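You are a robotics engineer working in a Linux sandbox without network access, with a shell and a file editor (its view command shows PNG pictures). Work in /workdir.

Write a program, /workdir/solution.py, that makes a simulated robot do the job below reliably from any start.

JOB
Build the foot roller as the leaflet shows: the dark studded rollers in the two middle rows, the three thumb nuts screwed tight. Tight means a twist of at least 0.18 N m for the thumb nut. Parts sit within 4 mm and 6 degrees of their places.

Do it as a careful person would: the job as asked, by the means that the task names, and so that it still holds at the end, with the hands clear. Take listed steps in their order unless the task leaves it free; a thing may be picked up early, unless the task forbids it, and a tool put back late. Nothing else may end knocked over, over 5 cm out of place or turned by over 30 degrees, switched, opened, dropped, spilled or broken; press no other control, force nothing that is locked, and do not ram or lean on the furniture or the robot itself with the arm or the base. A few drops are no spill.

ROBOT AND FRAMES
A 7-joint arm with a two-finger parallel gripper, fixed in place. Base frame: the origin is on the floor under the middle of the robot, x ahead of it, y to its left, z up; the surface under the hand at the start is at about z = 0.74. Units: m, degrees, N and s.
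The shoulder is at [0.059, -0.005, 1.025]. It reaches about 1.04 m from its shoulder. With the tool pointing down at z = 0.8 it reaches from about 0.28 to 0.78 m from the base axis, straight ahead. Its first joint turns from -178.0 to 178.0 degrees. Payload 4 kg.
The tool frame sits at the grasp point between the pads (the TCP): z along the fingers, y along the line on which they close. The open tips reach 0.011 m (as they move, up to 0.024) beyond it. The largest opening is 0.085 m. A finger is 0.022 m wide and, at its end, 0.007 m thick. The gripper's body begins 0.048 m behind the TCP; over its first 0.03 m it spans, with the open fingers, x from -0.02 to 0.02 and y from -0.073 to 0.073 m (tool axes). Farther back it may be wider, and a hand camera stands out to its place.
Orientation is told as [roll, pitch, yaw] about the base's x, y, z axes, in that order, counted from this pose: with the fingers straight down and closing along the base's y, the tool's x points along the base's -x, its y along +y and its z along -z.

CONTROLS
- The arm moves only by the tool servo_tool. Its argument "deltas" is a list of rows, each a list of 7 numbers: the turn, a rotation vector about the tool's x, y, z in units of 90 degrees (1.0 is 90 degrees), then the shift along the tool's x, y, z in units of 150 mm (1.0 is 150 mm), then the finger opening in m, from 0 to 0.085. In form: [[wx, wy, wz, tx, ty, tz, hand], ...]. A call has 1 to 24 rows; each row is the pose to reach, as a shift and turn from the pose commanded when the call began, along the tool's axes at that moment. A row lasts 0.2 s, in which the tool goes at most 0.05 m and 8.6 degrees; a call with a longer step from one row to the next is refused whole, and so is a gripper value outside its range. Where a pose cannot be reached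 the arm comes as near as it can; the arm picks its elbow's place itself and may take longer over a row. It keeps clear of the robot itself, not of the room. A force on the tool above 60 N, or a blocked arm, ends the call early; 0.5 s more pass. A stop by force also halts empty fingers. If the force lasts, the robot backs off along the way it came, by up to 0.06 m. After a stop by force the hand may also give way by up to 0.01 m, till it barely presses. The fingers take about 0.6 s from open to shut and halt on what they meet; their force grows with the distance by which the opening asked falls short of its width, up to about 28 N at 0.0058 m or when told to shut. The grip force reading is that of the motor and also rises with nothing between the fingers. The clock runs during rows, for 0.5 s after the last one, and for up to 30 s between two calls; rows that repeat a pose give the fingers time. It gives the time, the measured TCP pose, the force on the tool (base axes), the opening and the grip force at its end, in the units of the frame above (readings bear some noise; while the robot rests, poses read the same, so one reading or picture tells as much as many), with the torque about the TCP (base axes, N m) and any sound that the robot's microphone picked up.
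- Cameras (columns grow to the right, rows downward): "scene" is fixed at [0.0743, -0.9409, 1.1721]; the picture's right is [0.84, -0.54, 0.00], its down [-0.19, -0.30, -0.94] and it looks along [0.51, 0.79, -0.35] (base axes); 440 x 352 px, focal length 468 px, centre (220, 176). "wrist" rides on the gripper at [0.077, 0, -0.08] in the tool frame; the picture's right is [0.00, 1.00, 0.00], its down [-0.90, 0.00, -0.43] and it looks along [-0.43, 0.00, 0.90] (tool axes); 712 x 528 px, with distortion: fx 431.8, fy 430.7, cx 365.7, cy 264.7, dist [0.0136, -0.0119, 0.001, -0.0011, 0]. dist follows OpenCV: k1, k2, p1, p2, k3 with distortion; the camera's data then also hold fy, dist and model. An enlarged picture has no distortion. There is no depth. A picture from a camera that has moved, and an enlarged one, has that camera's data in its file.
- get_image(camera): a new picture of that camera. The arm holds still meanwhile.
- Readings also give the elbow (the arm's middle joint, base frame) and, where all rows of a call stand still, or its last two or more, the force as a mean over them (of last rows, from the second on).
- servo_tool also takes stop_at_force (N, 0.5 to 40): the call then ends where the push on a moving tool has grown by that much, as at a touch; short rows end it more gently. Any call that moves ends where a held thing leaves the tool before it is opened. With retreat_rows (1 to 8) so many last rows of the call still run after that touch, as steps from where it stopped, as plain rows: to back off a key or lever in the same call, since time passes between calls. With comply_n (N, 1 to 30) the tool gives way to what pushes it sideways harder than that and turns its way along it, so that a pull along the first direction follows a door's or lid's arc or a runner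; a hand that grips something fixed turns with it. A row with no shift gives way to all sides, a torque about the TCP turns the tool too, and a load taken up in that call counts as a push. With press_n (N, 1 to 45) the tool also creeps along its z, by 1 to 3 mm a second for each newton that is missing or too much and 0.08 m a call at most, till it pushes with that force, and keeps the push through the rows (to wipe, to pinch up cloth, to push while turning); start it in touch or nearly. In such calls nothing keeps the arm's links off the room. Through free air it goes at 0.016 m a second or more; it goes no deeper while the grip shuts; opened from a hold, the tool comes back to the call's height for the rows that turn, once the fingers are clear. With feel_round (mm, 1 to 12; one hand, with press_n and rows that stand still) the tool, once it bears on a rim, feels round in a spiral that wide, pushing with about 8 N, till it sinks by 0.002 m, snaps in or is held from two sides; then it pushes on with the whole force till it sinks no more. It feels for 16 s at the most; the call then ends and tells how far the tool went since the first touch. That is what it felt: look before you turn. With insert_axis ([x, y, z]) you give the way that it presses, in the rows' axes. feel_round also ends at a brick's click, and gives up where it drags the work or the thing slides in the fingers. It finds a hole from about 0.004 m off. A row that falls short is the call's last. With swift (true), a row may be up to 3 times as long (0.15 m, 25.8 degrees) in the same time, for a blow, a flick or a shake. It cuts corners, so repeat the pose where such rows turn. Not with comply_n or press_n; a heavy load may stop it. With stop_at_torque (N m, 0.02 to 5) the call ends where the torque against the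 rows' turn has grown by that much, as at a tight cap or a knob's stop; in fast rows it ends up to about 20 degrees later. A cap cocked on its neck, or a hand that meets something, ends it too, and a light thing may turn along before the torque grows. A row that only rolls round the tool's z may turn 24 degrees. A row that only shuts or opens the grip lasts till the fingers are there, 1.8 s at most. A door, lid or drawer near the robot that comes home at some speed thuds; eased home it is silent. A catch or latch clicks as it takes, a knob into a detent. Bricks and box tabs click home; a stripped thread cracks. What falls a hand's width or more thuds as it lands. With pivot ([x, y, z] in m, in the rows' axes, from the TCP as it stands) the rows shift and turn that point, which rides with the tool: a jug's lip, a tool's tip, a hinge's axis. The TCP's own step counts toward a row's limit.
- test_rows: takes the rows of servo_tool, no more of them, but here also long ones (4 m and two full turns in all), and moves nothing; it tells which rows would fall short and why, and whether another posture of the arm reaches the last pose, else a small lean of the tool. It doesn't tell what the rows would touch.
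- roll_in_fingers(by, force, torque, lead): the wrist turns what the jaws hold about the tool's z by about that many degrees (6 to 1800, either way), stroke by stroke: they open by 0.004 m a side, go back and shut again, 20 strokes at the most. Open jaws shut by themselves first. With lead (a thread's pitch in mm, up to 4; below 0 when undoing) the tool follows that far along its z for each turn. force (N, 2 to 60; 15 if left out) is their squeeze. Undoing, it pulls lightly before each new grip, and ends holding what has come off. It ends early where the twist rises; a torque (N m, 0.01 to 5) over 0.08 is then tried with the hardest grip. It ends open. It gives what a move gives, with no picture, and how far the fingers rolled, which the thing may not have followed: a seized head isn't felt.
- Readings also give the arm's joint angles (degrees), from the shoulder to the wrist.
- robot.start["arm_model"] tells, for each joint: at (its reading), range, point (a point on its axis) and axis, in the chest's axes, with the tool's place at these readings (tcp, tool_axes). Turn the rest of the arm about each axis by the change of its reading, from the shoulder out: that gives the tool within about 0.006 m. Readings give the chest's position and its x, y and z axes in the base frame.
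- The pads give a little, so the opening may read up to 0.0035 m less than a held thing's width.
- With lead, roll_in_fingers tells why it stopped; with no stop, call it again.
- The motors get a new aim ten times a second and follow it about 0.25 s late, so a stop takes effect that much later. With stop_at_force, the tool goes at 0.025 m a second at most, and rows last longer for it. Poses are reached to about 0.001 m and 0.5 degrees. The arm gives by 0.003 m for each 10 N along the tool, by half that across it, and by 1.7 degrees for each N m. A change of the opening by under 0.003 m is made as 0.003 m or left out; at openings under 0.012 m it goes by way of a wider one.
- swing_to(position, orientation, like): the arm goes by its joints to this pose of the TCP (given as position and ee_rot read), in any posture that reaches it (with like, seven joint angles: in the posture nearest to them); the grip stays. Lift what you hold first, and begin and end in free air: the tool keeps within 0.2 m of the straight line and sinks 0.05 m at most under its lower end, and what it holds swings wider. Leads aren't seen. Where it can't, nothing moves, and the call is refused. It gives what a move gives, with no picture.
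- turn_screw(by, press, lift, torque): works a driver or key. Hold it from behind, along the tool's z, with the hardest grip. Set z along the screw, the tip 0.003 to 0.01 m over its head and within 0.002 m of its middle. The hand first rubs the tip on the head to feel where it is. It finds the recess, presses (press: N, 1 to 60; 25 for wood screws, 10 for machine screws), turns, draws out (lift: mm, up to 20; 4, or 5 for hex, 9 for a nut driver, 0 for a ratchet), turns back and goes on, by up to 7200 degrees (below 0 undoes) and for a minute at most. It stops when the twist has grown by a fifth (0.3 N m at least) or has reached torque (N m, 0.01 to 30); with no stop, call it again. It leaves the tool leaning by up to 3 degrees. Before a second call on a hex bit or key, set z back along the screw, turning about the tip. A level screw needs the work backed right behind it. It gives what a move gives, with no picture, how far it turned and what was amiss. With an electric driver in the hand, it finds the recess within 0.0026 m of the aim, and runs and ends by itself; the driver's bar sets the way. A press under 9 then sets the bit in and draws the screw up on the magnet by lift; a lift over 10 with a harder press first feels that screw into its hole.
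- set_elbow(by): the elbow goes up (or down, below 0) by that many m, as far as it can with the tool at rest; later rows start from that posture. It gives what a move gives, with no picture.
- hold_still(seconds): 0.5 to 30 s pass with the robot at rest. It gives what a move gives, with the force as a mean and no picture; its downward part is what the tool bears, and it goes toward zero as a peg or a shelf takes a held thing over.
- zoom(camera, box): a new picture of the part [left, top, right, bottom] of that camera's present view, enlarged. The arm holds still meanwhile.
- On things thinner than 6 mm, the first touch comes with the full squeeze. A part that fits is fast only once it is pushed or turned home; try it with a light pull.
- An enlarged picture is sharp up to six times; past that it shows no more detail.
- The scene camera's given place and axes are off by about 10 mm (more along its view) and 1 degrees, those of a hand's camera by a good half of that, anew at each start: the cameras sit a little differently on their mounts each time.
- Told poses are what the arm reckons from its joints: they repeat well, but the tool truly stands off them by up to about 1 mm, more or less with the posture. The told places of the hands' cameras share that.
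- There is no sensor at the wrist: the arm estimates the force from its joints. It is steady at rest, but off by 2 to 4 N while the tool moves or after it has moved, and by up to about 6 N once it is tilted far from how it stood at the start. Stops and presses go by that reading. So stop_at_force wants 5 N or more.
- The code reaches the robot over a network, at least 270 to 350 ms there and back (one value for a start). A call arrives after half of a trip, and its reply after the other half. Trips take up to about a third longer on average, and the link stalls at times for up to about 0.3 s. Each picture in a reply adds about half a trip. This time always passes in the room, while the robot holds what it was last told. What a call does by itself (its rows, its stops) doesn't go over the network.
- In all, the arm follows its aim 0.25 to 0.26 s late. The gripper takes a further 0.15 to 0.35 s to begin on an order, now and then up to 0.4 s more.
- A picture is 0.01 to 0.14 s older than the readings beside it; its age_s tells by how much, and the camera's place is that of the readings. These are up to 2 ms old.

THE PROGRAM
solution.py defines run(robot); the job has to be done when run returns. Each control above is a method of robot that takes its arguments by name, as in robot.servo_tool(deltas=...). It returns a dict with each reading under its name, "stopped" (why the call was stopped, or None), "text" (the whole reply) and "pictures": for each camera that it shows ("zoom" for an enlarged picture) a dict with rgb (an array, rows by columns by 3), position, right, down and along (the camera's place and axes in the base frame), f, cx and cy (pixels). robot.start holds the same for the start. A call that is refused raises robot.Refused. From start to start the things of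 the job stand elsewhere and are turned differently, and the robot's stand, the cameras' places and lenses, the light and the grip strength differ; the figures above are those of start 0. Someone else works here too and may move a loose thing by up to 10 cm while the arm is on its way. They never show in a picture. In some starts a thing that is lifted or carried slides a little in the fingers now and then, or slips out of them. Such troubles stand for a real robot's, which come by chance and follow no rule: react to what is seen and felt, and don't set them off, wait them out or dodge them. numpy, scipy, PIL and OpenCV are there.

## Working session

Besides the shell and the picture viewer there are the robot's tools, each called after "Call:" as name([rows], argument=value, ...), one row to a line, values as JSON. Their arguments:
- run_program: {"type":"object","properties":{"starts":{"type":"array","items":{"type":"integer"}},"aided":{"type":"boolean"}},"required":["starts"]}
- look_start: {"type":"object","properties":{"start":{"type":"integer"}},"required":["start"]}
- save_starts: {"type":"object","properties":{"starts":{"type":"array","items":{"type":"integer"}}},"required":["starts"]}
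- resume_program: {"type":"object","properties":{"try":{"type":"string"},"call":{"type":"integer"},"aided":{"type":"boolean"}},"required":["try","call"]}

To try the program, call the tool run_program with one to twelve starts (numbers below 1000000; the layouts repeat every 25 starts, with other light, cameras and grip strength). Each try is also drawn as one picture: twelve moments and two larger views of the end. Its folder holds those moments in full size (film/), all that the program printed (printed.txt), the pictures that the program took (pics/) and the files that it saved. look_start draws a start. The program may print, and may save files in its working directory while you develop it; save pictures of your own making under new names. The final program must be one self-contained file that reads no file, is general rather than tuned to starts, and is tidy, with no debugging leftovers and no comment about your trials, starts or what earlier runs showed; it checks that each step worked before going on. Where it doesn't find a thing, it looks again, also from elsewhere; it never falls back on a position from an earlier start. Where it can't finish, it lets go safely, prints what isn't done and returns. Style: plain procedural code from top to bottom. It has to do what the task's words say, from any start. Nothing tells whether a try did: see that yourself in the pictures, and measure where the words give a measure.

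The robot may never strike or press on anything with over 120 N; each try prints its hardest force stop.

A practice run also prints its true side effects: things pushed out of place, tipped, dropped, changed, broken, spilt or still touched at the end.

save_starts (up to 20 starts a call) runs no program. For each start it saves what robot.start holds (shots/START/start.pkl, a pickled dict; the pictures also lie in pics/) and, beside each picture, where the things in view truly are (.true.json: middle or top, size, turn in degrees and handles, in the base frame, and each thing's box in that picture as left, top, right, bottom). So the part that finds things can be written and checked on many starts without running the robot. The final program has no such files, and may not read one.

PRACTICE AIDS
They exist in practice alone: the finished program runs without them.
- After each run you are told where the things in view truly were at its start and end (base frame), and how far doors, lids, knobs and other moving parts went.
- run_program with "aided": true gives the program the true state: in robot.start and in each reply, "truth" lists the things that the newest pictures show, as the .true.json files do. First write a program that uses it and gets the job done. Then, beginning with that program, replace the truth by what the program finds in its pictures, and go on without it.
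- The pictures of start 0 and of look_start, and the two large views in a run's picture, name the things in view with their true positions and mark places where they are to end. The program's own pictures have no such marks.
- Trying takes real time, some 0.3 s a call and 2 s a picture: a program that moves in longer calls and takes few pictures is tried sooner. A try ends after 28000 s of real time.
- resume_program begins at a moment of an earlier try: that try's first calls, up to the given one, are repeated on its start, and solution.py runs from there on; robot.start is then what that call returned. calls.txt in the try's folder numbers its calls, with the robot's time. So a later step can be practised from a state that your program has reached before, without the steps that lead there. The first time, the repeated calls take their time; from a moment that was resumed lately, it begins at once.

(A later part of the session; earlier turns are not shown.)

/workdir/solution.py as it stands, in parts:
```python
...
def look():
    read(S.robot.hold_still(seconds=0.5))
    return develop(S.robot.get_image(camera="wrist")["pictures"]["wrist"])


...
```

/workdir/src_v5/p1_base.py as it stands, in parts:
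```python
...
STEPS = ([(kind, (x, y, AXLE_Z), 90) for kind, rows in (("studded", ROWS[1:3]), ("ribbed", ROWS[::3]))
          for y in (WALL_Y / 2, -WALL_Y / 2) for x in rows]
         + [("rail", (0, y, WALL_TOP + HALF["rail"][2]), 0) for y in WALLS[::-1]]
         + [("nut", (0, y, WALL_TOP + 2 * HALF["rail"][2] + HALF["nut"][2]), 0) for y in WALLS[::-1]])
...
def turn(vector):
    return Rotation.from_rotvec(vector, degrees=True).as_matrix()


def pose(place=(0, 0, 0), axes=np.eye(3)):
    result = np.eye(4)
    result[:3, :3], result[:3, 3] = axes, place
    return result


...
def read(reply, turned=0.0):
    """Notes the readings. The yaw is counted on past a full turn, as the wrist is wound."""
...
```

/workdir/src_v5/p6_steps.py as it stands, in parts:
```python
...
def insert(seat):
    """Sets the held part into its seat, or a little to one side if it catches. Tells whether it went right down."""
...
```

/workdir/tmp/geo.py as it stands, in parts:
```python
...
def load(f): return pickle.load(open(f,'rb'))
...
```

View /workdir/tmp/o.png

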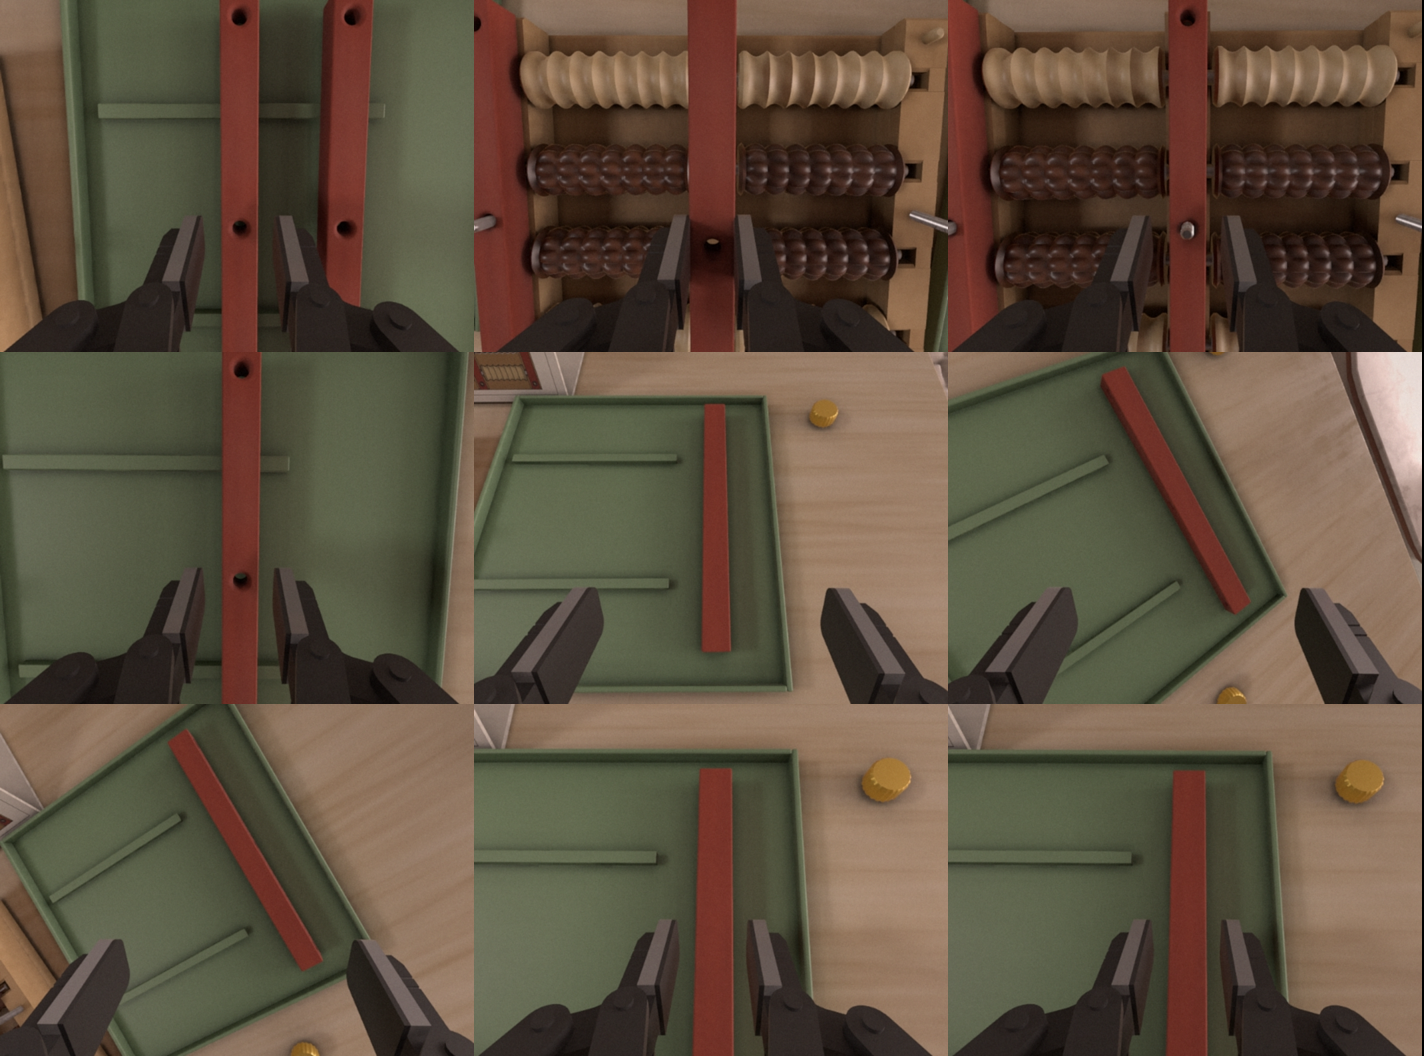

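```bash
cd /workdir; cat src/p4_room.py
```

```text
# ---------------------------------------------------------------- keeping clear

def built_parts():
    return [thing(part.kind, S.frame.place @ part.seat) for part in S.built]


def surroundings(without=None):
    return [one for one in S.fixtures + [S.frame] + built_parts() + S.loose if one is not without]


def skin(solid, spacing):
    """Points on a solid's surface."""
    place, half, axis = solid
    points = np.array(list(product(*[np.linspace(-1, 1, int(2 * h / spacing) + 2) for h in half])))
    points = points[abs(points).max(1) == 1]
    if axis is not None:
        across = np.arange(3) != axis
        points[:, across] *= (abs(points[:, across]).max(1) / (norm(points[:, across], axis=1) + 1e-9))[:, None]
    return carry(place, points * half)


@cache
def hand_skin(opening):
    """Points on the hand, each with the room it needs beyond what the fingertips do."""
    found = []
    for solid in hand_solids(opening):
        back = -solid[0][2, 3]
        spacing, margin = (0.004, 0) if back < 0.015 else (0.006, 0.001) if back < 0.12 else (0.016, 0.01)
        points = skin(solid, spacing)
        found.append(np.c_[points, np.full(len(points), margin)])
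    return np.vstack(found)


@cache
def swept_skin(opening, shut):
    """Points on the hand at an opening, and on its fingertips as they close from there."""
    tips = [hand_skin(round(width, 3)) for width in np.arange(shut, opening, 0.01)]
    return np.vstack([hand_skin(opening)] + [points[points[:, 2] > 0.005] for points in tips])


def distances(points, placed):
    """How far each point is from the nearest of these solids, up to 0.05; negative inside one."""
    nearest = np.full(len(points), 0.05)
    low, high = points.min(0) - 0.05, points.max(0) + 0.05
    for place, half, axis in placed:
        extent = abs(place[:3, :3]) @ half
        if (place[:3, 3] + extent < low).any() or (place[:3, 3] - extent > high).any():
            continue
        local = (points - place[:3, 3]) @ place[:3, :3]
        outside = abs(local) - half
        if axis is not None:
            outside = np.c_[outside[:, axis], norm(np.delete(local, axis, 1), axis=1) - half[1]]
        nearest = np.minimum(nearest, norm(outside.clip(0), axis=1) + outside.max(1).clip(None, 0))
    return nearest


def clearances(points, placed):
    return np.minimum(distances(points, placed), points[:, 2] - TABLE)


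def room(tools, points, placed):
    """The least room that these points, riding with the tool, have at any of these poses."""
    return min((clearances(carry(tool, points[:, :3]), placed) - points[:, 3]).min() for tool in tools)


def load_skin():
    """Points on the hand as it is now, and on what it holds."""
    points = hand_skin(round(S.width, 3))
    for solid in placed_solids([S.held] if S.held else []):
        points = np.vstack([points, np.pad(skin(solid, 0.005), ((0, 0), (0, 1)))])
    return points


def upward(tool):
    """The steepest way up that stays between the fingers, for one or many poses of the tool."""
    way = Z - tool[..., :3, 1] * tool[..., 2:3, 1]
    return way / (norm(way, axis=-1, keepdims=True) + 1e-9)


def raised(tool, by):
    return shifted(tool, by * upward(tool))


def travel(goal, opening=None):
    """Goes to the goal over the top of things and round the leaflet. Tells whether it got there."""
    set_fingers(opening or S.opening)
    points, placed = load_skin(), placed_solids(surroundings())
    ends = [(end, room([end], points, placed)) for end in (S.tool, goal)]
    routes = [[goal]] if near(S.tool, goal, 0.05, 30) else []
    for up, back, out in sorted(product((0, 0.02, 0.05, 0.1, 0.2), (0, 0.05, 0.1, 0.2), (0, 0.015, 0.04)), key=sum):
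        corners = []
        for end in (S.tool, goal):
            over = shifted(end, max(0, CARRY_Z + up - carry(end, points[:, :3])[:, 2].min()) * Z)
            over[1, 3] += out * np.sign(end[1, 3] - S.frame.place[1, 3])
            corners.append([over, shifted(over, -back * end[:3, 2] * (1, 1, 0) - back * X / 2)][:1 + (back > 0)])
        routes.append(corners[0] + corners[1][::-1] + [goal])
    least_lack, best_route = 0.008, None
    for route in routes:
        way, start, yaw = [], S.tool, S.yaw
        for corner in route:
            leg, yaw = line_to(start, corner, yaw, 0.012)
            way, start = way + leg, corner
        lack = max(max(stretch(np.array(way))) - FULL_REACH, FULL_FOLD - min(stretch(np.array(way))))
        for tool in way:
            if lack < least_lack:
                wanted = min(0.012, *[left + 0.1 * gap(end, tool)[0] for end, left in ends])
                lack = max(lack, wanted - room([tool], points, placed))
        if lack < least_lack:
            least_lack, best_route = lack, route
        if lack < 0.001:
            break
    for corner in best_route or []:
        lowering = corner is goal and corner[2, 3] < S.tool[2, 3] - 0.005 and near(corner, S.tool, 0.12, 5)
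        if not near(S.tool, corner, 0.002, 1) and not move(corner, 0.02 if S.held else 0.04, 10 * lowering):
            return False
    return near(S.tool, goal, 0.008, 5)


def cheapest(tools, costs, openings, things, shut=OPEN):
    """Of tool poses, each with a cost and an opening, the best one in reach at which the hand has room to shut."""
    wound = abs(nearest_angle(heading(np.cross(tools[:, :3, 1], Z)) - easy_yaw(tools[:, :3, 3]), 0))
    turned = np.degrees(np.arccos((((tools[:, :3, :3] * S.tool[:3, :3]).sum((1, 2)) - 1) / 2).clip(-1, 1)))
    costs = costs + (wound / 130) ** 2 + turned / 120 + 60 * (stretch(tools) - EASY_REACH).clip(0)
    wrists = tools[:, :2, 3] - WRIST_TO_TCP * tools[:, :2, 2]
    for tool in S.missed:
        alike = (tools[:, :3, :3] * tool[:3, :3]).sum((1, 2)) > 2.9
        costs = costs + 2 * alike * (norm(tools[:, :3, 3] - tool[:3, 3], axis=1) < 0.012)
    possible = (wound < 140) & (stretch(tools) < FULL_REACH - 0.004) & (norm(wrists, axis=1) > NEAREST_WRIST)
    possible &= (stretch(tools) > EASY_FOLD) & (tools[:, 2, 2] < -0.35) & np.isfinite(costs)
    tools, costs, openings, numbers = tools[possible], costs[possible], openings[possible], np.flatnonzero(possible)
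    placed = placed_solids(things)
    least = np.full(len(tools), 0.004)
    while len(tools):
        best = (costs + 1500 * (0.004 - least) + 10000 * (0.001 - least).clip(0)).argmin()
        points, lifts = swept_skin(openings[best], shut), (0, 0.015, 0.03, 0.05, 0.07, 0.09)
        rooms = np.array([clearances(carry(raised(tools[best], lift), points[:, :3]), placed) - points[:, 3]
                          for lift in lifts])
        if rooms.min() > least[best] - 1e-5:
            return SimpleNamespace(tool=tools[best], opening=openings[best], number=numbers[best])
        # The tightest point of this pose is tried on all others at once.
        lift, point = np.unravel_index(rooms.argmin(), rooms.shape)
        same = openings == openings[best]
        there = tools[same, :3] @ np.r_[points[point, :3], 1] + lifts[lift] * upward(tools[same])
        least[same] = np.minimum(least[same], clearances(there, placed) - points[point, 3])
        tools, costs, openings, numbers, least = [values[least > -0.001]
                                                  for values in (tools, costs, openings, numbers, least)]
    return None


def level_like(place):
    """The same place and length direction, with z as far up as it goes."""
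    x = place[:3, 0]
    y = np.cross(Z, x) / norm(np.cross(Z, x))
    return pose(place[:3, 3], np.c_[x, y, np.cross(x, y)])


def turnings(kind):
    """The turns that leave a part as it was."""
    if kind == "nut":
        return np.array([pose(axes=turn(yaw * Z)) for yaw in range(0, 360, 3)])
    spins = steps_to(48, 8) if kind in ROLLERS else [0]
    return np.array([pose(axes=turn(yaw * Z) @ turn(spin * X)) for yaw in (0, 180) for spin in spins])


def sideways_lean(tools):
    return np.degrees(np.arcsin(abs(tools[..., 2, 1]).clip(0, 1)))


def ways_to_hold(part):
    """The frames in which to grip a part, best first, each with the best lean along it and rise of the hand.

    Only the first leads to its seat; the others serve to get it out of where it lies and to turn it over.
    """
    if part.kind in ROLLERS:
        return [(level_like(part.place), 0, 0)]
    if part.kind == "rail":
        on_sides = [(part.place @ pose(axes=turn(roll * X)), 0, RAIL_GRIP.highers[-1]) for roll in (90, -90)]
        return [(part.place, RAIL_GRIP.pitches[0], 0)] + on_sides
    return [(part.place, 0, 0), (part.place @ pose(axes=turn(180 * X)), 45, 0), (pose(part.place[:3, 3]), 0, 0)]


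def grip_pose(kind, pitch, along, aside, higher):
    """The tool's pose in a part's frame, and how much of the usual depth of the grip is lost with it."""
    sin, cos = abs(np.sin(np.radians(pitch))) + 1e-9, np.cos(np.radians(pitch))
    height = higher - GRIPS[kind].depth + PAD * (cos + sin)
    if kind == "nut":
        # A nut is met only along its middle, and first by the finger that still stands wide and drawn back.
        back = finger_swing(NUT_GRIP.width + 2 * abs(aside))[1]
        higher = NUT_GRIP.depth + height - min((PAD - back + along * sin) / cos, (PAD - along * cos) / sin)
    return pose([along, aside, height], attitude(180, pitch)) @ pose((PAD - TIP) * Z), higher


def between_rollers(part):
    """For a nut that has sunk between two rollers, its place in the frame and its way to the middle of their length."""
    x, y, z = carry(inv(S.frame.place), part.place[:3, 3])
    if part.kind == "nut" and abs(x) < ROWS[-1] and abs(y) < WALL_Y and z < AXLE_Z:
        return SimpleNamespace(x=ROW_PITCH * round(x / ROW_PITCH), y=y, to_middle=np.sign(y) * WALL_Y / 2 - y)
    return None


def plan_pinch(sunk):
    """The grasp for such a nut, from which the hand still has to press down; or None.

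    Upright fingers ease the rollers apart by their play. Where the hand has no room for that it leans,
    and the fingers' corners reach the nut if that lies midway between the walls.
    """
    over = S.frame.place @ pose([sunk.x, sunk.y, AXLE_Z + PRESS])
    tool = over @ pose(axes=attitude(180)) @ pose(-TIP * Z)
    placed = placed_solids([S.frame] + [one for one in built_parts() if one.kind not in ROLLERS])
    if room([shifted(tool, -PINCH_DEPTH * Z)], hand_skin(PINCH_OPENING), placed) < 0:
        if abs(sunk.to_middle) > PINCH_RANGE:
            return None
        tool = over @ pose(axes=attitude(180, 45)) @ pose([PAD, 0, -TIP])
    return SimpleNamespace(tool=tool, opening=PINCH_OPENING, firm=False)


def runs_into_something(part, ways):
    """For each of these shifts, whether the part would meet another thing, such as a tray's rim, on the way."""
    points, placed = carry(part.place, skin(part.solids[0], 0.003)), placed_solids(surroundings(part))
    allowed = distances(points, placed).clip(None, 0) - 0.0007
    return np.array([any((distances(points + share * way, placed) < allowed).any() for share in (0.5, 1))
                     for way in ways])


def plan_grasp(part):
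    """The tool pose and the opening with which to take a part, and whether that grip is firm; or None.

    Beside an obstacle the hand may stand off-centre, opened wider if need be; the closing finger draws the part in.
    """
    if sunk := between_rollers(part):
        return plan_pinch(sunk)
    grip = GRIPS[part.kind]
    choices = [(choice, *grip_pose(part.kind, *choice))
               for choice in product(grip.pitches, grip.alongs, grip.asides, grip.highers)]
    choices = [choice for choice in choices if choice[2] <= grip.highers[-1] + 0.002]
    for rank, (body, best_pitch, best_rise) in enumerate(ways_to_hold(part)):
        bodies = body @ turnings(part.kind)
        blocked = {aside: abs(aside) > LEEWAY and runs_into_something(part, aside * bodies[:, :3, 1])
                   for aside in grip.asides}
        tools, costs, openings = [], [], []
        for (pitch, along, aside, _), tool, lost in choices:
            tools.append(bodies @ tool)
            lean = np.degrees(np.arccos(-tools[-1][:, 2, 2].clip(-1, 1)))
            costs.append(abs(pitch - best_pitch) / 20 + (lean - abs(pitch)).clip(0) / 15 + sideways_lean(bodies) / 16
                         + 5 * abs(along) / HALF[part.kind][0] + abs(aside) / 0.005
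                         + abs(max(0, lost) - best_rise) / 0.0015 + np.where(blocked[aside], np.inf, 0))
            openings.append(np.full(len(bodies), grip.opening + 2 * max(0, abs(aside) - LEEWAY)))
        plan = cheapest(*map(np.concatenate, (tools, costs, openings)), surroundings(part), grip.width)
        if plan:
            plan.firm = rank == 0 and choices[plan.number // len(bodies)][2] <= FIRM_LOSS
            return plan
    return None


def plan_drag(part):
    """The pose that holds the shut fingertips just over a part, and the way to draw it to a freer spot; or None.

    A part that slides is touched behind its middle, so that it does not tip.
    """
    points, placed = carry(part.place, skin(part.solids[0], 0.004)), placed_solids(surroundings(part))
    ways = turn(np.arange(0, 360, 2)[:, None] * Z) @ X * max(0.025, 0.6 * HALF[part.kind][0])
    rooms = np.array([[distances(points + share * way, placed) for share in (0.3, 0.6, 1)] for way in ways])
    way = ways[(rooms[:, -1].clip(0, 0.02).mean(1) + 2 * rooms.min((1, 2)).clip(None, 0) - ways[:, 0] / 100).argmax()]
    if sunk := between_rollers(part):
        way = S.frame.place[:3, 1] * np.copysign(max(STROKE, 0.85 * abs(sunk.to_middle)), sunk.to_middle)
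    rolls = part.kind in ROLLERS or part.kind == "nut" and (bool(sunk) or abs(part.place[2, 2]) < 0.95)
    aim = part.place[:3, 3] - (0 if rolls else 0.005) * way / norm(way)
    top = points[(points[:, 2] - 0.2 * norm((points - aim)[:, :2], axis=1)).argmax()]
    leans = [(0, 0)] + list(product((10, 20, 35, 50, 60), range(0, 360, 30)))
    choices = list(product(heading(way) + np.arange(0, 360, 30), leans, steps_to(0.008, 0.004), steps_to(0.006, 0.003)))
    tools = np.array([pose(top + 0.004 * Z, attitude(yaw, *lean)) @ pose([x, y, -TIP]) for yaw, lean, x, y in choices])
    costs = np.array([lean[0] / 10 + np.hypot(x, y) / 0.004 for _, lean, x, y in choices])
    costs += 2 * abs(tools[:, :3, 1] @ way) / norm(way) + (sideways_lean(tools) - 50).clip(0)
    met = [SimpleNamespace(place=shifted(one.place, -way), solids=one.solids) for one in surroundings(part)]
    for things in (surroundings() + met, surroundings()):
        if plan := cheapest(tools, costs, np.zeros(len(tools)), things):
            return SimpleNamespace(tool=plan.tool, way=way, rolls=rolls)
    return None


def plan_seating(seat):
    """The tool pose that brings the held part into its seat, or None."""
    tools = seat @ turnings(S.held.kind) @ inv(S.held.place)
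    grip = GRIPS[S.held.kind]
    return cheapest(tools, sideways_lean(tools) / 16, np.full(len(tools), grip.opening), surroundings(), grip.width)
```

```bash
cd /workdir; cat src/p1_base.py; cat src/dev.py
```

```text
"""Builds the foot roller: studded rollers, ribbed rollers, cover rails, thumb nuts.

Every part is found by fitting its outline to wrist pictures: where it lies, again just before it is
gripped, in the fingers above its place, and once more after it has been let go. After any mishap the
table is looked over anew; a part that lies awkwardly is freed, set down on a clear spot and taken again.
Lengths are in m and angles in degrees. A pose is a 4 x 4 matrix in the base frame.
"""
from functools import cache
from itertools import product
from types import SimpleNamespace

import cv2
import numpy as np
from numpy.linalg import inv, norm
from scipy import fft, ndimage
from scipy.optimize import least_squares
from scipy.spatial.transform import Rotation

X, Y, Z = np.eye(3)

# The robot.
FINGERS_DOWN = np.diag([-1.0, 1.0, -1.0])
SHOULDER = np.array([0.06, 0.0, 1.025])
WRIST_TO_TCP, FULL_REACH, EASY_REACH, FULL_FOLD, EASY_FOLD, NEAREST_WRIST = 0.3095, 0.729, 0.69, 0.24, 0.25, 0.28
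TIP, PAD, OPEN, FINGER_LINK = 0.024, 0.011, 0.085, 0.0575

# The frame: x runs along its three walls, z up from the table.
TABLE = 0.74
WALL_Y, WALL_HALF, WALL_END, WALL_TOP, FLOOR_TOP = 0.119, 0.012, 0.111, 0.039, 0.0148
WALLS, ROWS, HOLES = (-WALL_Y, 0.0, WALL_Y), (-0.078, -0.026, 0.026, 0.078), (-0.1, 0.0, 0.1)
ROW_PITCH, NOTCH_HALF, NOTCH_MOUTH, NOTCH_BLIND, LIP_Z = 0.052, 0.0046, 0.0062, 0.0148, 0.0378
AXLE_Z, DOWEL_TOP, STUD_TOP = 0.033, 0.049, 0.069

# The other things, each about its middle, with x along its length.
HALF = {"studded": (0.046, 0.016, 0.016), "ribbed": (0.046, 0.016, 0.016), "rail": (0.111, 0.009, 0.01),
        "nut": (0.013, 0.013, 0.0085), "frame": (WALL_END, WALL_Y + WALL_HALF, WALL_TOP)}
NAMES = {"studded": "studded roller", "ribbed": "ribbed roller", "rail": "cover rail", "nut": "thumb nut"}
ROLLERS = ("studded", "ribbed")
PIN, PIN_END, END_RIM, FLANGE = 0.0035, 0.054, 0.014, 0.0435
RIB_PITCH, RIB_GROOVE, BEAD_PITCH, BEAD_GROOVE, BEAD_TOP = 0.01229, 0.003, 0.01215, 0.0014, 0.0156
BORE, BORE_Z = 0.0036, 0.0085
NUT_FACE, KNURL, KNURL_Z, COLLAR, COLLAR_Z = 0.0115, 0.0128, (-0.0037, 0.007), 0.0075, (-0.0085, -0.0055)
TRAY_FLOOR, TRAY_CLEATS, TRAY_TOP, TRAY_RIM, CLEAT_X = 0.006, 0.012, 0.016, 0.005, 0.06
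FOOT_X, FOOT_Y, BOARD_Z, BOARD_LENGTH, BOARD_LEAN = 0.0965, 0.21, 0.0085, 0.296, 30
NUT_TRAVEL, NUT_LEAD, SNUG_TORQUE, TIGHT_TORQUES = 0.006, 1.0, 0.15, (0.27, 0.24, 0.22, 0.2, 0.2, 0.19, 0.18, 0.18)

# Colours beside the table's: bounds of log(red / green), log(green / blue) and log(green).
TINTS = {"studded": ((0.04, -0.3, -3), (0.42, 0.25, -0.55)), "ribbed": ((-0.1, -0.03, -0.75), (0.1, 0.2, 1)),
         "rail": ((0.33, -0.4, -3), (2, 0.3, 1)), "nut": ((-0.1, 0.33, -1.3), (0.4, 3, 1)),
         "tray": ((-2, -0.02, -2), (-0.13, 0.4, 1)), "frame": ((0.05, 0.08, -1.2), (0.25, 0.33, 1))}
FAINT, TEXTURE, RIBBING, EDGE_NOISE, VIEW_DISTANCE = 0.025, 0.28, 0.055, 1.5, 0.23
REACHES = (6, 4, 3, 2, 2)
LEVEL_SPREAD = (0.003, 0.003, 0.001, 0.5, 0.5, 3)
FREE_SPREAD = {"studded": (0.003, 0.003, 0.003, 0.1, 5, 5), "ribbed": (0.003, 0.003, 0.003, 0.1, 5, 5),
               "rail": (0.003, 0.003, 0.003, 10, 3, 3), "nut": (0.003, 0.003, 0.003, 20, 20, 0.1)}

# How each part is taken: its width, the opening round it, how far below its middle the fingertips go, and the
# height over its seat to look from; then the leans of the hand along it and the shifts of the grip to choose from.
ROLLER_GRIP = SimpleNamespace(width=0.031, opening=0.042, depth=0.006, hover=0.028, pitches=(0, 15, -15, 30, -30, 45),
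                              alongs=(0, -0.012, 0.012, -0.024, 0.024, -0.036, 0.036), asides=(0, -0.003, 0.003),
                              highers=(0, 0.0015, 0.003, 0.0045))
RAIL_GRIP = SimpleNamespace(width=0.018, opening=0.029, depth=0.005, hover=0.04, pitches=(20, 10, 0, 30, 40, 50),
                            alongs=(0, -0.052, 0.052, -0.09, 0.09), asides=(0, -0.003, 0.003),
                            highers=(0, 0.003, 0.006, 0.009))
NUT_GRIP = SimpleNamespace(width=0.0256, opening=0.036, depth=0.004, hover=0.024, pitches=range(0, 68, 2),
                           alongs=(0, -0.004, 0.004, -0.007, 0.007), asides=(0, -0.003, 0.003, -0.013, 0.013),
                           highers=(0, 0.002, 0.0035, 0.005, 0.0066))
GRIPS = {"studded": ROLLER_GRIP, "ribbed": ROLLER_GRIP, "rail": RAIL_GRIP, "nut": NUT_GRIP}
LEEWAY, PINCH_OPENING, PINCH_DEPTH, PINCH_RANGE, STROKE = 0.003, 0.032, 0.012, 0.01, 0.005
LOOK_UP, PRESS, NUDGE, CARRY_Z, FIRM_LOSS, ATTEMPTS = 0.03, 0.003, 0.0015, TABLE + 0.085, 0.0062, 14

# The leaflet's steps: each part with its seat in the frame.
STEPS = ([(kind, (x, y, AXLE_Z), 90) for kind, rows in (("studded", ROWS[1:3]), ("ribbed", ROWS[::3]))
          for y in (WALL_Y / 2, -WALL_Y / 2) for x in rows]
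         + [("rail", (0, y, WALL_TOP + HALF["rail"][2]), 0) for y in WALLS[::-1]]
         + [("nut", (0, y, WALL_TOP + 2 * HALF["rail"][2] + HALF["nut"][2]), 0) for y in WALLS[::-1]])

# Where to look from: over the table (x, y, lean), and round the frame (x, y, z, yaw, lean, lean's heading).
OVERVIEW_Z = 1.05
OVERVIEW = [(0.56, -0.1, 32), (0.56, -0.45, 32), (0.66, -0.55, 50), (0.56, 0.25, 32),
            (0.36, 0.25, 25), (0.36, -0.1, 25), (0.36, -0.45, 25)]
ASIDES = (0.0, 0.08, -0.08)
WORK_SPACE = np.array([[0.15, -0.8, TABLE + 0.009], [1.05, 0.65, TABLE + 0.08]])
FRAME_VIEWS = [(0, 0, 0.19, 180, 0, 0), (0, -0.03, 0.16, 90, 25, -90), (0, 0, 0.16, 180, 25, 0),
               (0, 0.03, 0.16, 270, 25, 90)]

# What is known while the job goes on; run() tells what it holds.
S = SimpleNamespace()


# ---------------------------------------------------------------- poses

def turn(vector):
    return Rotation.from_rotvec(vector, degrees=True).as_matrix()


def pose(place=(0, 0, 0), axes=np.eye(3)):
    result = np.eye(4)
    result[:3, :3], result[:3, 3] = axes, place
    return result


def small_move(change):
    """The pose for a shift followed by a rotation vector in radians."""
    return pose(change[:3], cv2.Rodrigues(np.array(change[3:], float))[0])


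def carry(frame, points):
    return np.asarray(points) @ frame[:3, :3].T + frame[:3, 3]


def shifted(frame, by):
    return pose(frame[:3, 3] + by, frame[:3, :3])


def gap(a, b):
    """Distance and angle between two poses."""
    return norm(a[:3, 3] - b[:3, 3]), np.degrees(Rotation.from_matrix(a[:3, :3].T @ b[:3, :3]).magnitude())


def near(a, b, distance, angle):
    return gap(a, b)[0] < distance and gap(a, b)[1] < angle


def heading(vector):
    return np.degrees(np.arctan2(vector[..., 1], vector[..., 0]))


def nearest_angle(angle, to):
    return to + (angle - to + 180) % 360 - 180


def attitude(yaw, lean=0.0, toward=0.0):
    """Tool axes: turned by yaw, then with the fingers leaning toward a heading."""
    return turn(turn(toward * Z) @ -Y * lean) @ turn(yaw * Z) @ FINGERS_DOWN


def yaw_and_lean(axes):
    """Splits tool axes into a yaw and the rotation vector of their lean."""
    hinge = np.cross(-Z, axes[:, 2])
    lean = hinge / max(norm(hinge), 1e-9) * np.degrees(np.arctan2(norm(hinge), -axes[2, 2]))
    return heading((turn(-lean) @ axes @ FINGERS_DOWN)[:, 0]), lean


def easy_yaw(place):
    """The yaw at which the last joint stands in the middle of its range."""
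    return 180 + heading(place - SHOULDER)


def stretch(tool):
    """The wrist's distance from the shoulder, for one or many poses of the tool."""
    return norm(tool[..., :3, 3] - WRIST_TO_TCP * tool[..., :3, 2] - SHOULDER, axis=-1)


# ---------------------------------------------------------------- moving

def arm_chain(reply, offsets):
    """How the hand has moved since the arm's model was made, with these offsets added to the joints' readings."""
    chain = pose(reply["chest position"], np.transpose(reply["chest axes"]))
    angles = np.subtract(reply["joint angles"], S.arm["at"]) + offsets
    for point, axes in zip(np.array(S.arm["point"]), turn(angles[:, None] * S.arm["axis"])):
        chain = chain @ pose(point - axes @ point, axes)
    return chain


def true_pose(reply, offsets):
    """Where the tool stands at these readings if the joints read off by these offsets."""
    axes = Rotation.from_euler("xyz", reply["ee_rot"], degrees=True).as_matrix() @ FINGERS_DOWN
    return arm_chain(reply, offsets) @ inv(arm_chain(reply, 0)) @ pose(reply["position"], axes)


def read(reply, turned=0.0):
    """Notes the readings. The yaw is counted on past a full turn, as the wrist is wound."""
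    S.reply, S.tool = reply, true_pose(reply, S.offsets)
    S.yaw = nearest_angle(yaw_and_lean(S.tool[:3, :3])[0], S.yaw + turned)
    S.width = reply["gripper_width"]
    S.joints = np.array(reply["joint angles"])
    return reply


def line_to(start, goal, yaw, step):
    """Poses on the straight way to the goal, turning within the last joint's range, and the yaw at the end."""
    lean = yaw_and_lean(start[:3, :3])[1]
    end_yaw, end_lean = yaw_and_lean(goal[:3, :3])
    end_yaw = nearest_angle(end_yaw, yaw if gap(start, goal)[1] < 20 else easy_yaw(goal[:3, 3]))
    count = int(np.ceil(0.01 + max(gap(start, goal)[0] / step, (abs(end_yaw - yaw) + norm(end_lean - lean)) / 7)))
    shares = np.arange(1, count + 1) / count
    if count > 2:
        shares = np.r_[0.4, np.arange(1, count), count - 0.4, count] / count
    return [pose(start[:3, 3] + s * (goal[:3, 3] - start[:3, 3]),
                 turn(lean + s * (end_lean - lean)) @ attitude(yaw + s * (end_yaw - yaw))) for s in shares], end_yaw


def move(goal, step=0.04, touch=None):
    """Goes straight to the goal, or till a touch of that force. Tells whether nothing stopped it."""
    way = line_to(S.tool, goal, S.yaw, step)[0] + [goal]
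    limit = {"stop_at_force": touch} if touch else {}
    aim = S.tool
    for first in range(0, len(way), 22):
        rows = []
        for row in way[first:first + 22]:
            delta = inv(aim) @ row
            rotation = Rotation.from_matrix(delta[:3, :3]).as_rotvec(degrees=True)
            rows.append(np.r_[rotation / 90, delta[:3, 3] / 0.15, S.opening].tolist())
        try:
            if read(S.robot.servo_tool(deltas=rows, **limit))["stopped"]:
                return False
        except S.robot.Refused:
            return False
        aim = row
    return True


def align(goal):
    """Goes to the goal and takes out what error is left, unless something is in the way."""
    before = np.inf
    for _ in range(4):
        distance, angle = gap(S.tool, goal)
        if distance < 0.0004 and angle < 0.2 or distance > max(0.002, 0.8 * before):
            break
        if not move(goal, step=0.025):
            return False
        before = distance
    return gap(S.tool, goal)[0] < 0.002


def set_fingers(opening):
    if opening != S.opening:
        S.opening = float(opening)
        read(S.robot.servo_tool(deltas=[[0, 0, 0, 0, 0, 0, S.opening]]))


def swing(goal):
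    """Goes to a goal high over the table with the elbow up and the wrist unwound."""
    like = [-heading(goal[:3, 3] - SHOULDER), 25, 0, 80, 0, 45, 0]
    orientation = Rotation.from_matrix(goal[:3, :3] @ FINGERS_DOWN).as_euler("xyz", degrees=True)
    try:
        reply = S.robot.swing_to(position=goal[:3, 3].tolist(), orientation=orientation.tolist(), like=like)
    except S.robot.Refused:
        move(goal)
    else:
        read(reply, easy_yaw(goal[:3, 3]) - S.yaw)



# ================================================================ development wrapper (not in the final program)
import pickle, time, traceback
np.set_printoptions(precision=1, suppress=True, linewidth=200)
LOG = open("log.txt", "w", buffering=1)
D = SimpleNamespace(n=0, calls=0, time=0, truth=None, depth=0, notes=[])
def log(*a): print(f"[{D.calls:3d} {D.time:5.0f}]", "  " * D.depth, *a, file=LOG)
def _rel(a, b):
    d = inv(a) @ b
    return np.r_[d[:3, 3] * 1000, Rotation.from_matrix(d[:3, :3]).as_rotvec(degrees=True)]
def _tool(t):
    y, l = yaw_and_lean(t[:3, :3])
    return f"{t[:3,3]*1000} y{y:.0f} l{norm(l):.0f}"
def _true(kind, p):
    T = [t for t in D.truth or [] if kind in t["name"] and "leaflet" not in t["name"]]
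    if not T: return ""
    t = min(T, key=lambda t: norm(np.array(t["centre"]) - p))
    return f"err {(p - t['centre'])*1000} (tilt {t['tilt']} yaw {t['yaw']})"
class Spy:
    def __init__(s, r): s.r, s.start = r, r.start; s.Refused = r.Refused
    def __getattr__(s, name):
        def call(**k):
            D.calls += 1
            r = globals()["stress"](s.r, k) if name == "servo_tool" and "stress" in globals() else getattr(s.r, name)(**k)
            D.time = r.get("time_s", D.time)
            if name == "get_image":
                D.n += 1; D.truth = r.get("truth")
                p = dict(r["pictures"]["wrist"]); p["jpg"] = cv2.imencode(".png", p.pop("rgb"))[1]
                st = {k: v for k, v in vars(S).items() if k != "robot"}
                pickle.dump(dict(p, tool=S.tool, width=S.width, truth=D.truth, state=st), open(f"v{D.n:03d}.pkl", "wb"))
            if name == "servo_tool" and len(k["deltas"]) == 3 and abs(norm(k["deltas"][-1][3:6]) * 0.15 - PRESS) < 1e-5: log("press", r["force"], r["position"])
            if name == "roll_in_fingers": log("roll:", r["stopped"], r.get("fingers rolled"), r["position"], r["torque"], r["gripper_width"], repr(r["text"][-160:]) if not r.get("fingers rolled") else "")
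            elif r.get("stopped"): log("STOP", name, r["stopped"][8:42], r["position"], r["force"], r["gripper_width"])
            if "sound" in r and r["sound"]: log("SOUND", r["sound"]); D.notes.append(f"sound@{D.calls}")
            return r
        return call
def _wrap(name, after=None, before=None, quiet=False):
    f = globals()[name]
    def g(*a, **k):
        if before: before(*a, **k)
        D.depth += 1; t = time.process_time()
        r = f(*a, **k)
        D.depth -= 1; t = time.process_time() - t
        if r is False or r is None and name.startswith("plan"): D.notes.append(f"{name}@{D.calls}")
        if not quiet or not r: log(name, r if isinstance(r, (bool, np.bool_)) or r is None else "", after(r, *a, **k) if after else "", f"cpu{t:.0f}" if t > 4 else "")
        return r
    globals()[name] = g
_fit = fit
def fit(*a, **k):
    r = _fit(*a, **k); D.fits = getattr(D, "fits", [])[-3:] + [r]; return r
_wrap("survey", lambda r, *a: f"v{D.n} missing {[missing(k) for k in GRIPS]} least merit {min([p.merit for p in S.loose], default=0):.2f}")
_wrap("calibrate", lambda r, *a: f"off {np.round(np.multiply(S.offsets, 100))} mount {S.mount[:3,3]*1000} frame {S.frame and S.frame.place[:2,3]*1000}")
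_wrap("plan_grasp", lambda r, p: r and f"{_tool(r.tool)} open {r.opening:.3f} stretch {stretch(r.tool):.3f}", quiet=True)
def _desc(p):
    ax = p.place[:3, 2 if p.kind == "nut" else 0]
    return f"{p.kind[:3]}{p.place[:3,3]*1000} ax{(ax*100).round()} zz{p.place[2,2]:.2f} m{p.match:.2f}/{p.merit:.2f} {_true(p.kind, p.place[:3,3])}"
def _e(*a): D.l0 = list(S.loose)
_wrap("examine", lambda r, k, p: f"v{D.n} at {p[:2]*1000} -> " + " | ".join(_desc(q) for q in S.loose if not any(q is o for o in D.l0)), _e)
_wrap("take_stock", lambda r, k, *a: f"missing {[missing(k) for k in GRIPS]}")
_wrap("put_aside", lambda r: _tool(S.tool))
_wrap("travel", lambda r, g, *a: f"{_tool(g)} at {_tool(S.tool)}", quiet=True)
_wrap("see_again", lambda r, p: f"v{D.n} {p.place[:3,3]*1000} {_true(p.kind, p.place[:3,3])} tool {_tool(S.tool)} j{S.joints.round()}")
def _b(v): D.h0 = S.held.place.copy()
_wrap("see_held", lambda r, v: f"v{D.n} slid {_rel(D.h0, S.held.place)} m {D.fits[-2].match:.2f}/{D.fits[-1].match:.2f} {_true(S.held.kind, (v.tool@S.held.place)[:3,3])}", _b)
def _c(v, *a): D.f0 = S.frame.place.copy()
_wrap("see_frame", lambda r, v, *a: f"v{D.n} {_rel(D.f0, S.frame.place)} m {D.fits[-2].match:.2f}/{D.fits[-1].match:.2f} {_true('frame', S.frame.place[:3,3]+0.0345*Z)}", _c)
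_wrap("pick", lambda r, p, g: f"w {S.width} {_tool(S.tool)} firm {g.firm}", quiet=True)
_wrap("insert", lambda r, s: f"{_tool(S.tool)} j{S.joints.round()} off {(carry(inv(S.frame.place@s), (S.tool@S.held.place)[:3,3]))*1000 if S.held else ''}")
_wrap("sits_right", lambda r, k, s: f"{_rel(S.frame.place@s, D.fits[-1].place)} m {D.fits[-1].match:.2f} {_true(k, (S.frame.place@s)[:3,3])}")
_wrap("tighten")
_wrap("plan_drag", lambda r, p: r and f"{_tool(r.tool)} way {r.way*1000}")
_wrap("drag", lambda r, p: _tool(S.tool))
_wrap("build_in", None, lambda s: log("---", s[0].kind, s[0].seat[:3,3]*1000), quiet=True)
_run = run
def _resume(robot):
    p = pickle.load(open(RESUME, "rb")); S.offsets = 0; S.arm = pickle.load(open("/workdir/shots/0/start.pkl", "rb"))["arm_model"]; vars(S).update(p["state"]); S.robot = robot; S.undone = []; S.missed = []
    read(robot.hold_still(seconds=0.5))
    steps = [SimpleNamespace(kind=kind, seat=pose(place, turn(yaw * Z))) for kind, place, yaw in STEPS]
    steps = [s for s in steps if not any(b.kind == s.kind and near(b.seat, s.seat, 0.001, 1) for b in S.built)]
    S.held = None
    take_stock(steps[0].kind, S.tool[:3, 3], 0)
    if globals().get("ONLY_KIND"): steps = [s for s in steps if s.kind == steps[0].kind]
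    print("left:", [s.kind for s in work_through(steps)], S.undone); rise()
def run(robot):
    try: (_resume if "RESUME" in globals() else _run)(Spy(robot))
    except Exception: log(traceback.format_exc()); print(traceback.format_exc()[-600:])
    print("notes:", " ".join(D.notes)[:300], "| pics", D.n, "calls", D.calls, "cpu", round(time.process_time()))
```

```bash
cd /workdir; cat tmp/build.sh; cat > src/s401.py <<'E'
def work_through(steps):
    look()
    return steps
E
tmp/build.sh dev src/s401.py; tail -5 solution.py; cat tmp/lg.sh
```

```text
#!/bin/bash
cd /workdir
if [ "$1" = final ]; then cat src/p[0-9]*.py > solution.py; else cat src/p[0-9]*.py $2 src/dev.py > solution.py; fi
python -c "import ast;ast.parse(open('solution.py').read())" && wc -l solution.py
1696 solution.py
    print("left:", [s.kind for s in work_through(steps)], S.undone); rise()
def run(robot):
    try: (_resume if "RESUME" in globals() else _run)(Spy(robot))
    except Exception: log(traceback.format_exc()); print(traceback.format_exc()[-600:])
    print("notes:", " ".join(D.notes)[:300], "| pics", D.n, "calls", D.calls, "cpu", round(time.process_time()))
#!/bin/bash
# lg.sh run from to
awk -v a=$2 -v b=$3 '{n=substr($0,2,index($0,"]")-2); split(n,x," "); if (x[1]+0>=a && x[1]+0<=b) print}' /workdir/runs/$1/log.txt | sed 's/  */ /g' | cut -c1-${4:-170}
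```

Call:
run_program(starts=[401], aided=true)

```text
start 401: the program ran to its end; ended at 102 s after 43 calls; force stops 0; side effects: none; picture: runs/051_start401/film.png
truly, at the start (base frame, m): foot roller frame middle [0.615, -0.197, 0.774], turned -85.0 degrees; ribbed roller middle [0.552, 0.154, 0.762], turned -90.0 degrees; ribbed roller middle [0.614, 0.026, 0.762], turned -90.0 degrees; studded roller middle [0.552, 0.026, 0.762], turned -90.0 degrees; studded roller middle [0.676, 0.154, 0.762], turned -90.0 degrees; studded roller middle [0.676, 0.026, 0.762], turned -90.0 degrees; studded roller middle [0.738, 0.026, 0.762], turned -90.0 degrees; ribbed roller middle [0.614, 0.154, 0.762], turned -90.0 degrees; ribbed roller middle [0.738, 0.154, 0.762], turned -90.0 degrees; cover rail middle [0.645, -0.4, 0.762], turned -90.0 degrees; cover rail middle [0.645, -0.452, 0.762], turned -90.0 degrees; cover rail middle [0.645, -0.504, 0.762], turned -90.0 degrees; thumb nut middle [0.457, -0.518, 0.748], turned 102.0 degrees; thumb nut middle [0.44, -0.318, 0.748], turned 115.0 degrees; thumb nut middle [0.76, -0.678, 0.748], turned 77.0 degrees; roller tray middle [0.645, 0.09, 0.748], turned -90.0 degrees
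truly, at the end (base frame, m): foot roller frame middle [0.615, -0.197, 0.774], turned -85.0 degrees; ribbed roller middle [0.552, 0.154, 0.762], turned -90.0 degrees; ribbed roller middle [0.614, 0.026, 0.762], turned -90.0 degrees; studded roller middle [0.552, 0.026, 0.762], turned -90.0 degrees; studded roller middle [0.676, 0.154, 0.762], turned -90.0 degrees; studded roller middle [0.676, 0.026, 0.762], turned -90.0 degrees; studded roller middle [0.738, 0.026, 0.762], turned -90.0 degrees; ribbed roller middle [0.614, 0.154, 0.762], turned -90.0 degrees; ribbed roller middle [0.738, 0.154, 0.762], turned -90.0 degrees; cover rail middle [0.645, -0.4, 0.762], turned -90.0 degrees; cover rail middle [0.645, -0.452, 0.762], turned -90.0 degrees; cover rail middle [0.645, -0.504, 0.762], turned -90.0 degrees; thumb nut middle [0.457, -0.518, 0.748], turned 102.0 degrees; thumb nut middle [0.44, -0.318, 0.748], turned 115.0 degrees; thumb nut middle [0.76, -0.678, 0.748], turned 77.0 degrees; roller tray middle [0.645, 0.09, 0.748], turned -90.0 degrees
Not done: 4 x studded roller not in place; 4 x ribbed roller not in place; 3 x cover rail not in place; 3 x thumb nut not in place.
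notes:  | pics 12 calls 43 cpu 21
```

```bash
cd /workdir; ls runs/051_start401/*.pkl | tail -2; python - <<'E'
import pickle, numpy as np, sys
sys.path.insert(0,'.')
import importlib.util
src=''.join(open(f).read() for f in sorted(__import__('glob').glob('src/p[0-9]*.py')))
exec(src)
p=pickle.load(open('runs/051_start401/v012.pkl','rb'))
st=p['state']
steps = [SimpleNamespace(kind=kind, seat=pose(place, turn(yaw * Z))) for kind, place, yaw in STEPS]
st['built']=steps[:10]
st['loose']=[o for o in st['loose'] if o.kind=='nut']
pickle.dump(p,open('tmp/r401.pkl','wb'))
E
cat > src/s401.py <<'E'
RESUME="/workdir/tmp/r401.pkl"
ONLY_KIND=True
ATTEMPTS=2
E
tmp/build.sh dev src/s401.py
```

```text
runs/051_start401/v011.pkl
runs/051_start401/v012.pkl
1696 solution.py
```

Call:
resume_program(try="050_start401", call=376, aided=true)

```text
start 401: the program ran to its end; ended at 1004 s after 150 calls; force stops 0; side effects: none; picture: runs/052_start401/film.png
truly, at the start (base frame, m): foot roller frame middle [0.615, -0.197, 0.774], turned -85.0 degrees; ribbed roller middle [0.552, 0.154, 0.762], turned -90.0 degrees; ribbed roller middle [0.614, 0.026, 0.762], turned -90.0 degrees; studded roller middle [0.552, 0.026, 0.762], turned -90.0 degrees; studded roller middle [0.676, 0.154, 0.762], turned -90.0 degrees; studded roller middle [0.676, 0.026, 0.762], turned -90.0 degrees; studded roller middle [0.738, 0.026, 0.762], turned -90.0 degrees; ribbed roller middle [0.614, 0.154, 0.762], turned -90.0 degrees; ribbed roller middle [0.738, 0.154, 0.762], turned -90.0 degrees; cover rail middle [0.645, -0.4, 0.762], turned -90.0 degrees; cover rail middle [0.645, -0.452, 0.762], turned -90.0 degrees; cover rail middle [0.645, -0.504, 0.762], turned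 -90.0 degrees; thumb nut middle [0.457, -0.518, 0.748], turned 102.0 degrees; thumb nut middle [0.44, -0.318, 0.748], turned 115.0 degrees; thumb nut middle [0.76, -0.678, 0.748], turned 77.0 degrees; roller tray middle [0.645, 0.09, 0.748], turned -90.0 degrees
truly, at the end (base frame, m): foot roller frame middle [0.615, -0.197, 0.774], turned -85.0 degrees; ribbed roller middle [0.543, -0.263, 0.773], turned -85.0 degrees; ribbed roller middle [0.533, -0.145, 0.773], turned -85.0 degrees; studded roller middle [0.585, -0.14, 0.773], turned -85.0 degrees; studded roller middle [0.647, -0.254, 0.773], turned -85.0 degrees; studded roller middle [0.636, -0.136, 0.773], turned -85.0 degrees; studded roller middle [0.595, -0.259, 0.773], turned -85.0 degrees; ribbed roller middle [0.699, -0.25, 0.773], turned -85.0 degrees; ribbed roller middle [0.688, -0.131, 0.773], turned -85.0 degrees; cover rail middle [0.605, -0.078, 0.789], turned -85.0 degrees; cover rail middle [0.615, -0.197, 0.789], turned -85.0 degrees; cover rail middle [0.646, -0.571, 0.755], turned 93.0 degrees; thumb nut middle [0.457, -0.518, 0.748], turned 102.0 degrees; thumb nut middle [0.44, -0.318, 0.748], turned 115.0 degrees; thumb nut middle [0.76, -0.678, 0.748], turned 77.0 degrees; roller tray middle [0.645, 0.09, 0.748], turned -90.0 degrees
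left: ['rail'] []
notes: pick@52 pick@108 | pics 32 calls 150 cpu 81
```

```bash
cd /workdir; tmp/lg.sh 052_start401 0 200 220; python - <<'E'
import pickle
p=pickle.load(open('runs/052_start401/v011.pkl','rb'))
print([t for t in p['truth'] if 'rail' in t['name']])
E
```

```text
[ 27 714] survey v7 missing [0, 0, 0, 0] least merit 0.56 cpu11
[ 36 739] examine None v10 at [ 647. -569.] -> rai[ 647. -567.2 755.8] ax[-100. -1. -0.] zz0.02 m0.83/0.83 err [ 0. -0.2 0.8] (tilt 90 yaw 99.0) cpu17
[ 36 739] take_stock None missing [0, 0, 0, 0] cpu28
[ 36 739] --- rail [ 0. -119. 49.]
[ 41 765] see_again True v11 [ 647.1 -567.4 756. ] err [ 0.1 -0.4 1. ] (tilt 90 yaw 99.0) tool [ 638.4 -568. 815.6] y180 l40 j[-54. 70. 11. 41. -54. 57. 81.] 
[ 52 781] pick False w 0.02 [ 638.2 -568.3 825.6] y180 l40 firm False 
[ 52 781] build_in None 
[ 54 786] put_aside None [ 639.2 -569.2 855.3] y180 l40 
[ 83 836] survey v18 missing [0, 0, 0, 0] least merit 0.56 cpu11
[ 92 862] examine None v21 at [ 647. -569.] -> rai[ 646.5 -567.2 755. ] ax[-100. -1. -0.] zz0.01 m0.82/0.82 err [-0.5 -0.2 -0. ] (tilt 90 yaw -88.0) cpu16
[ 92 862] take_stock None missing [0, 0, 0, 0] cpu28
[ 92 862] --- rail [ 0. -119. 49.]
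[ 97 886] see_again True v22 [ 647.1 -567.2 755.7] err [ 0.1 -0.2 0.7] (tilt 90 yaw -88.0) tool [ 638.1 -566.8 814.4] y-180 l40 j[-53. 69. 10. 44. -54. 55. 83.] 
[108 903] STOP servo_tool in row 6: the held thing left the [0.6382, -0.5666, 0.8255] [-0.9, 1.9, 0.6] 0.0
[108 903] pick False w 0.0 [ 638. -566.6 824.9] y-180 l41 firm False 
[108 903] build_in None 
[110 906] put_aside None [ 638. -566.4 855.1] y-180 l41 
[138 958] survey v29 missing [0, 0, 0, 0] least merit 0.61 cpu8
[147 982] examine None v32 at [ 647. -569.] -> rai[ 647.1 -571.2 754.7] ax[100. 5. 0.] zz0.00 m0.82/0.82 err [ 1.1 -0.2 -0.3] (tilt 90 yaw 93.0) cpu14
[147 982] take_stock None missing [0, 0, 0, 0] cpu23
[{'name': 'cover rail', 'centre': [0.605, -0.078, 0.789], 'size': [0.018, 0.224, 0.02], 'yaw': -85.0, 'tilt': 0, 'foot_top_z': [0.779, 0.799]}, {'name': 'cover rail', 'centre': [0.615, -0.197, 0.789], 'size': [0.018, 0.224, 0.02], 'yaw': -85.0, 'tilt': 0, 'foot_top_z': [0.779, 0.799]}, {'name': 'cover rail', 'centre': [0.647, -0.567, 0.755], 'size': [0.018, 0.224, 0.02], 'yaw': 99.0, 'tilt': 90, 'foot_top_z': [0.746, 0.764]}, {'name': 'cover rail tray', 'centre': [0.644, -0.49, 0.748], 'size': [0.26, 0.27, 0.016], 'yaw': -90.0, 'tilt': 0, 'foot_top_z': [0.74, 0.756]}]
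```

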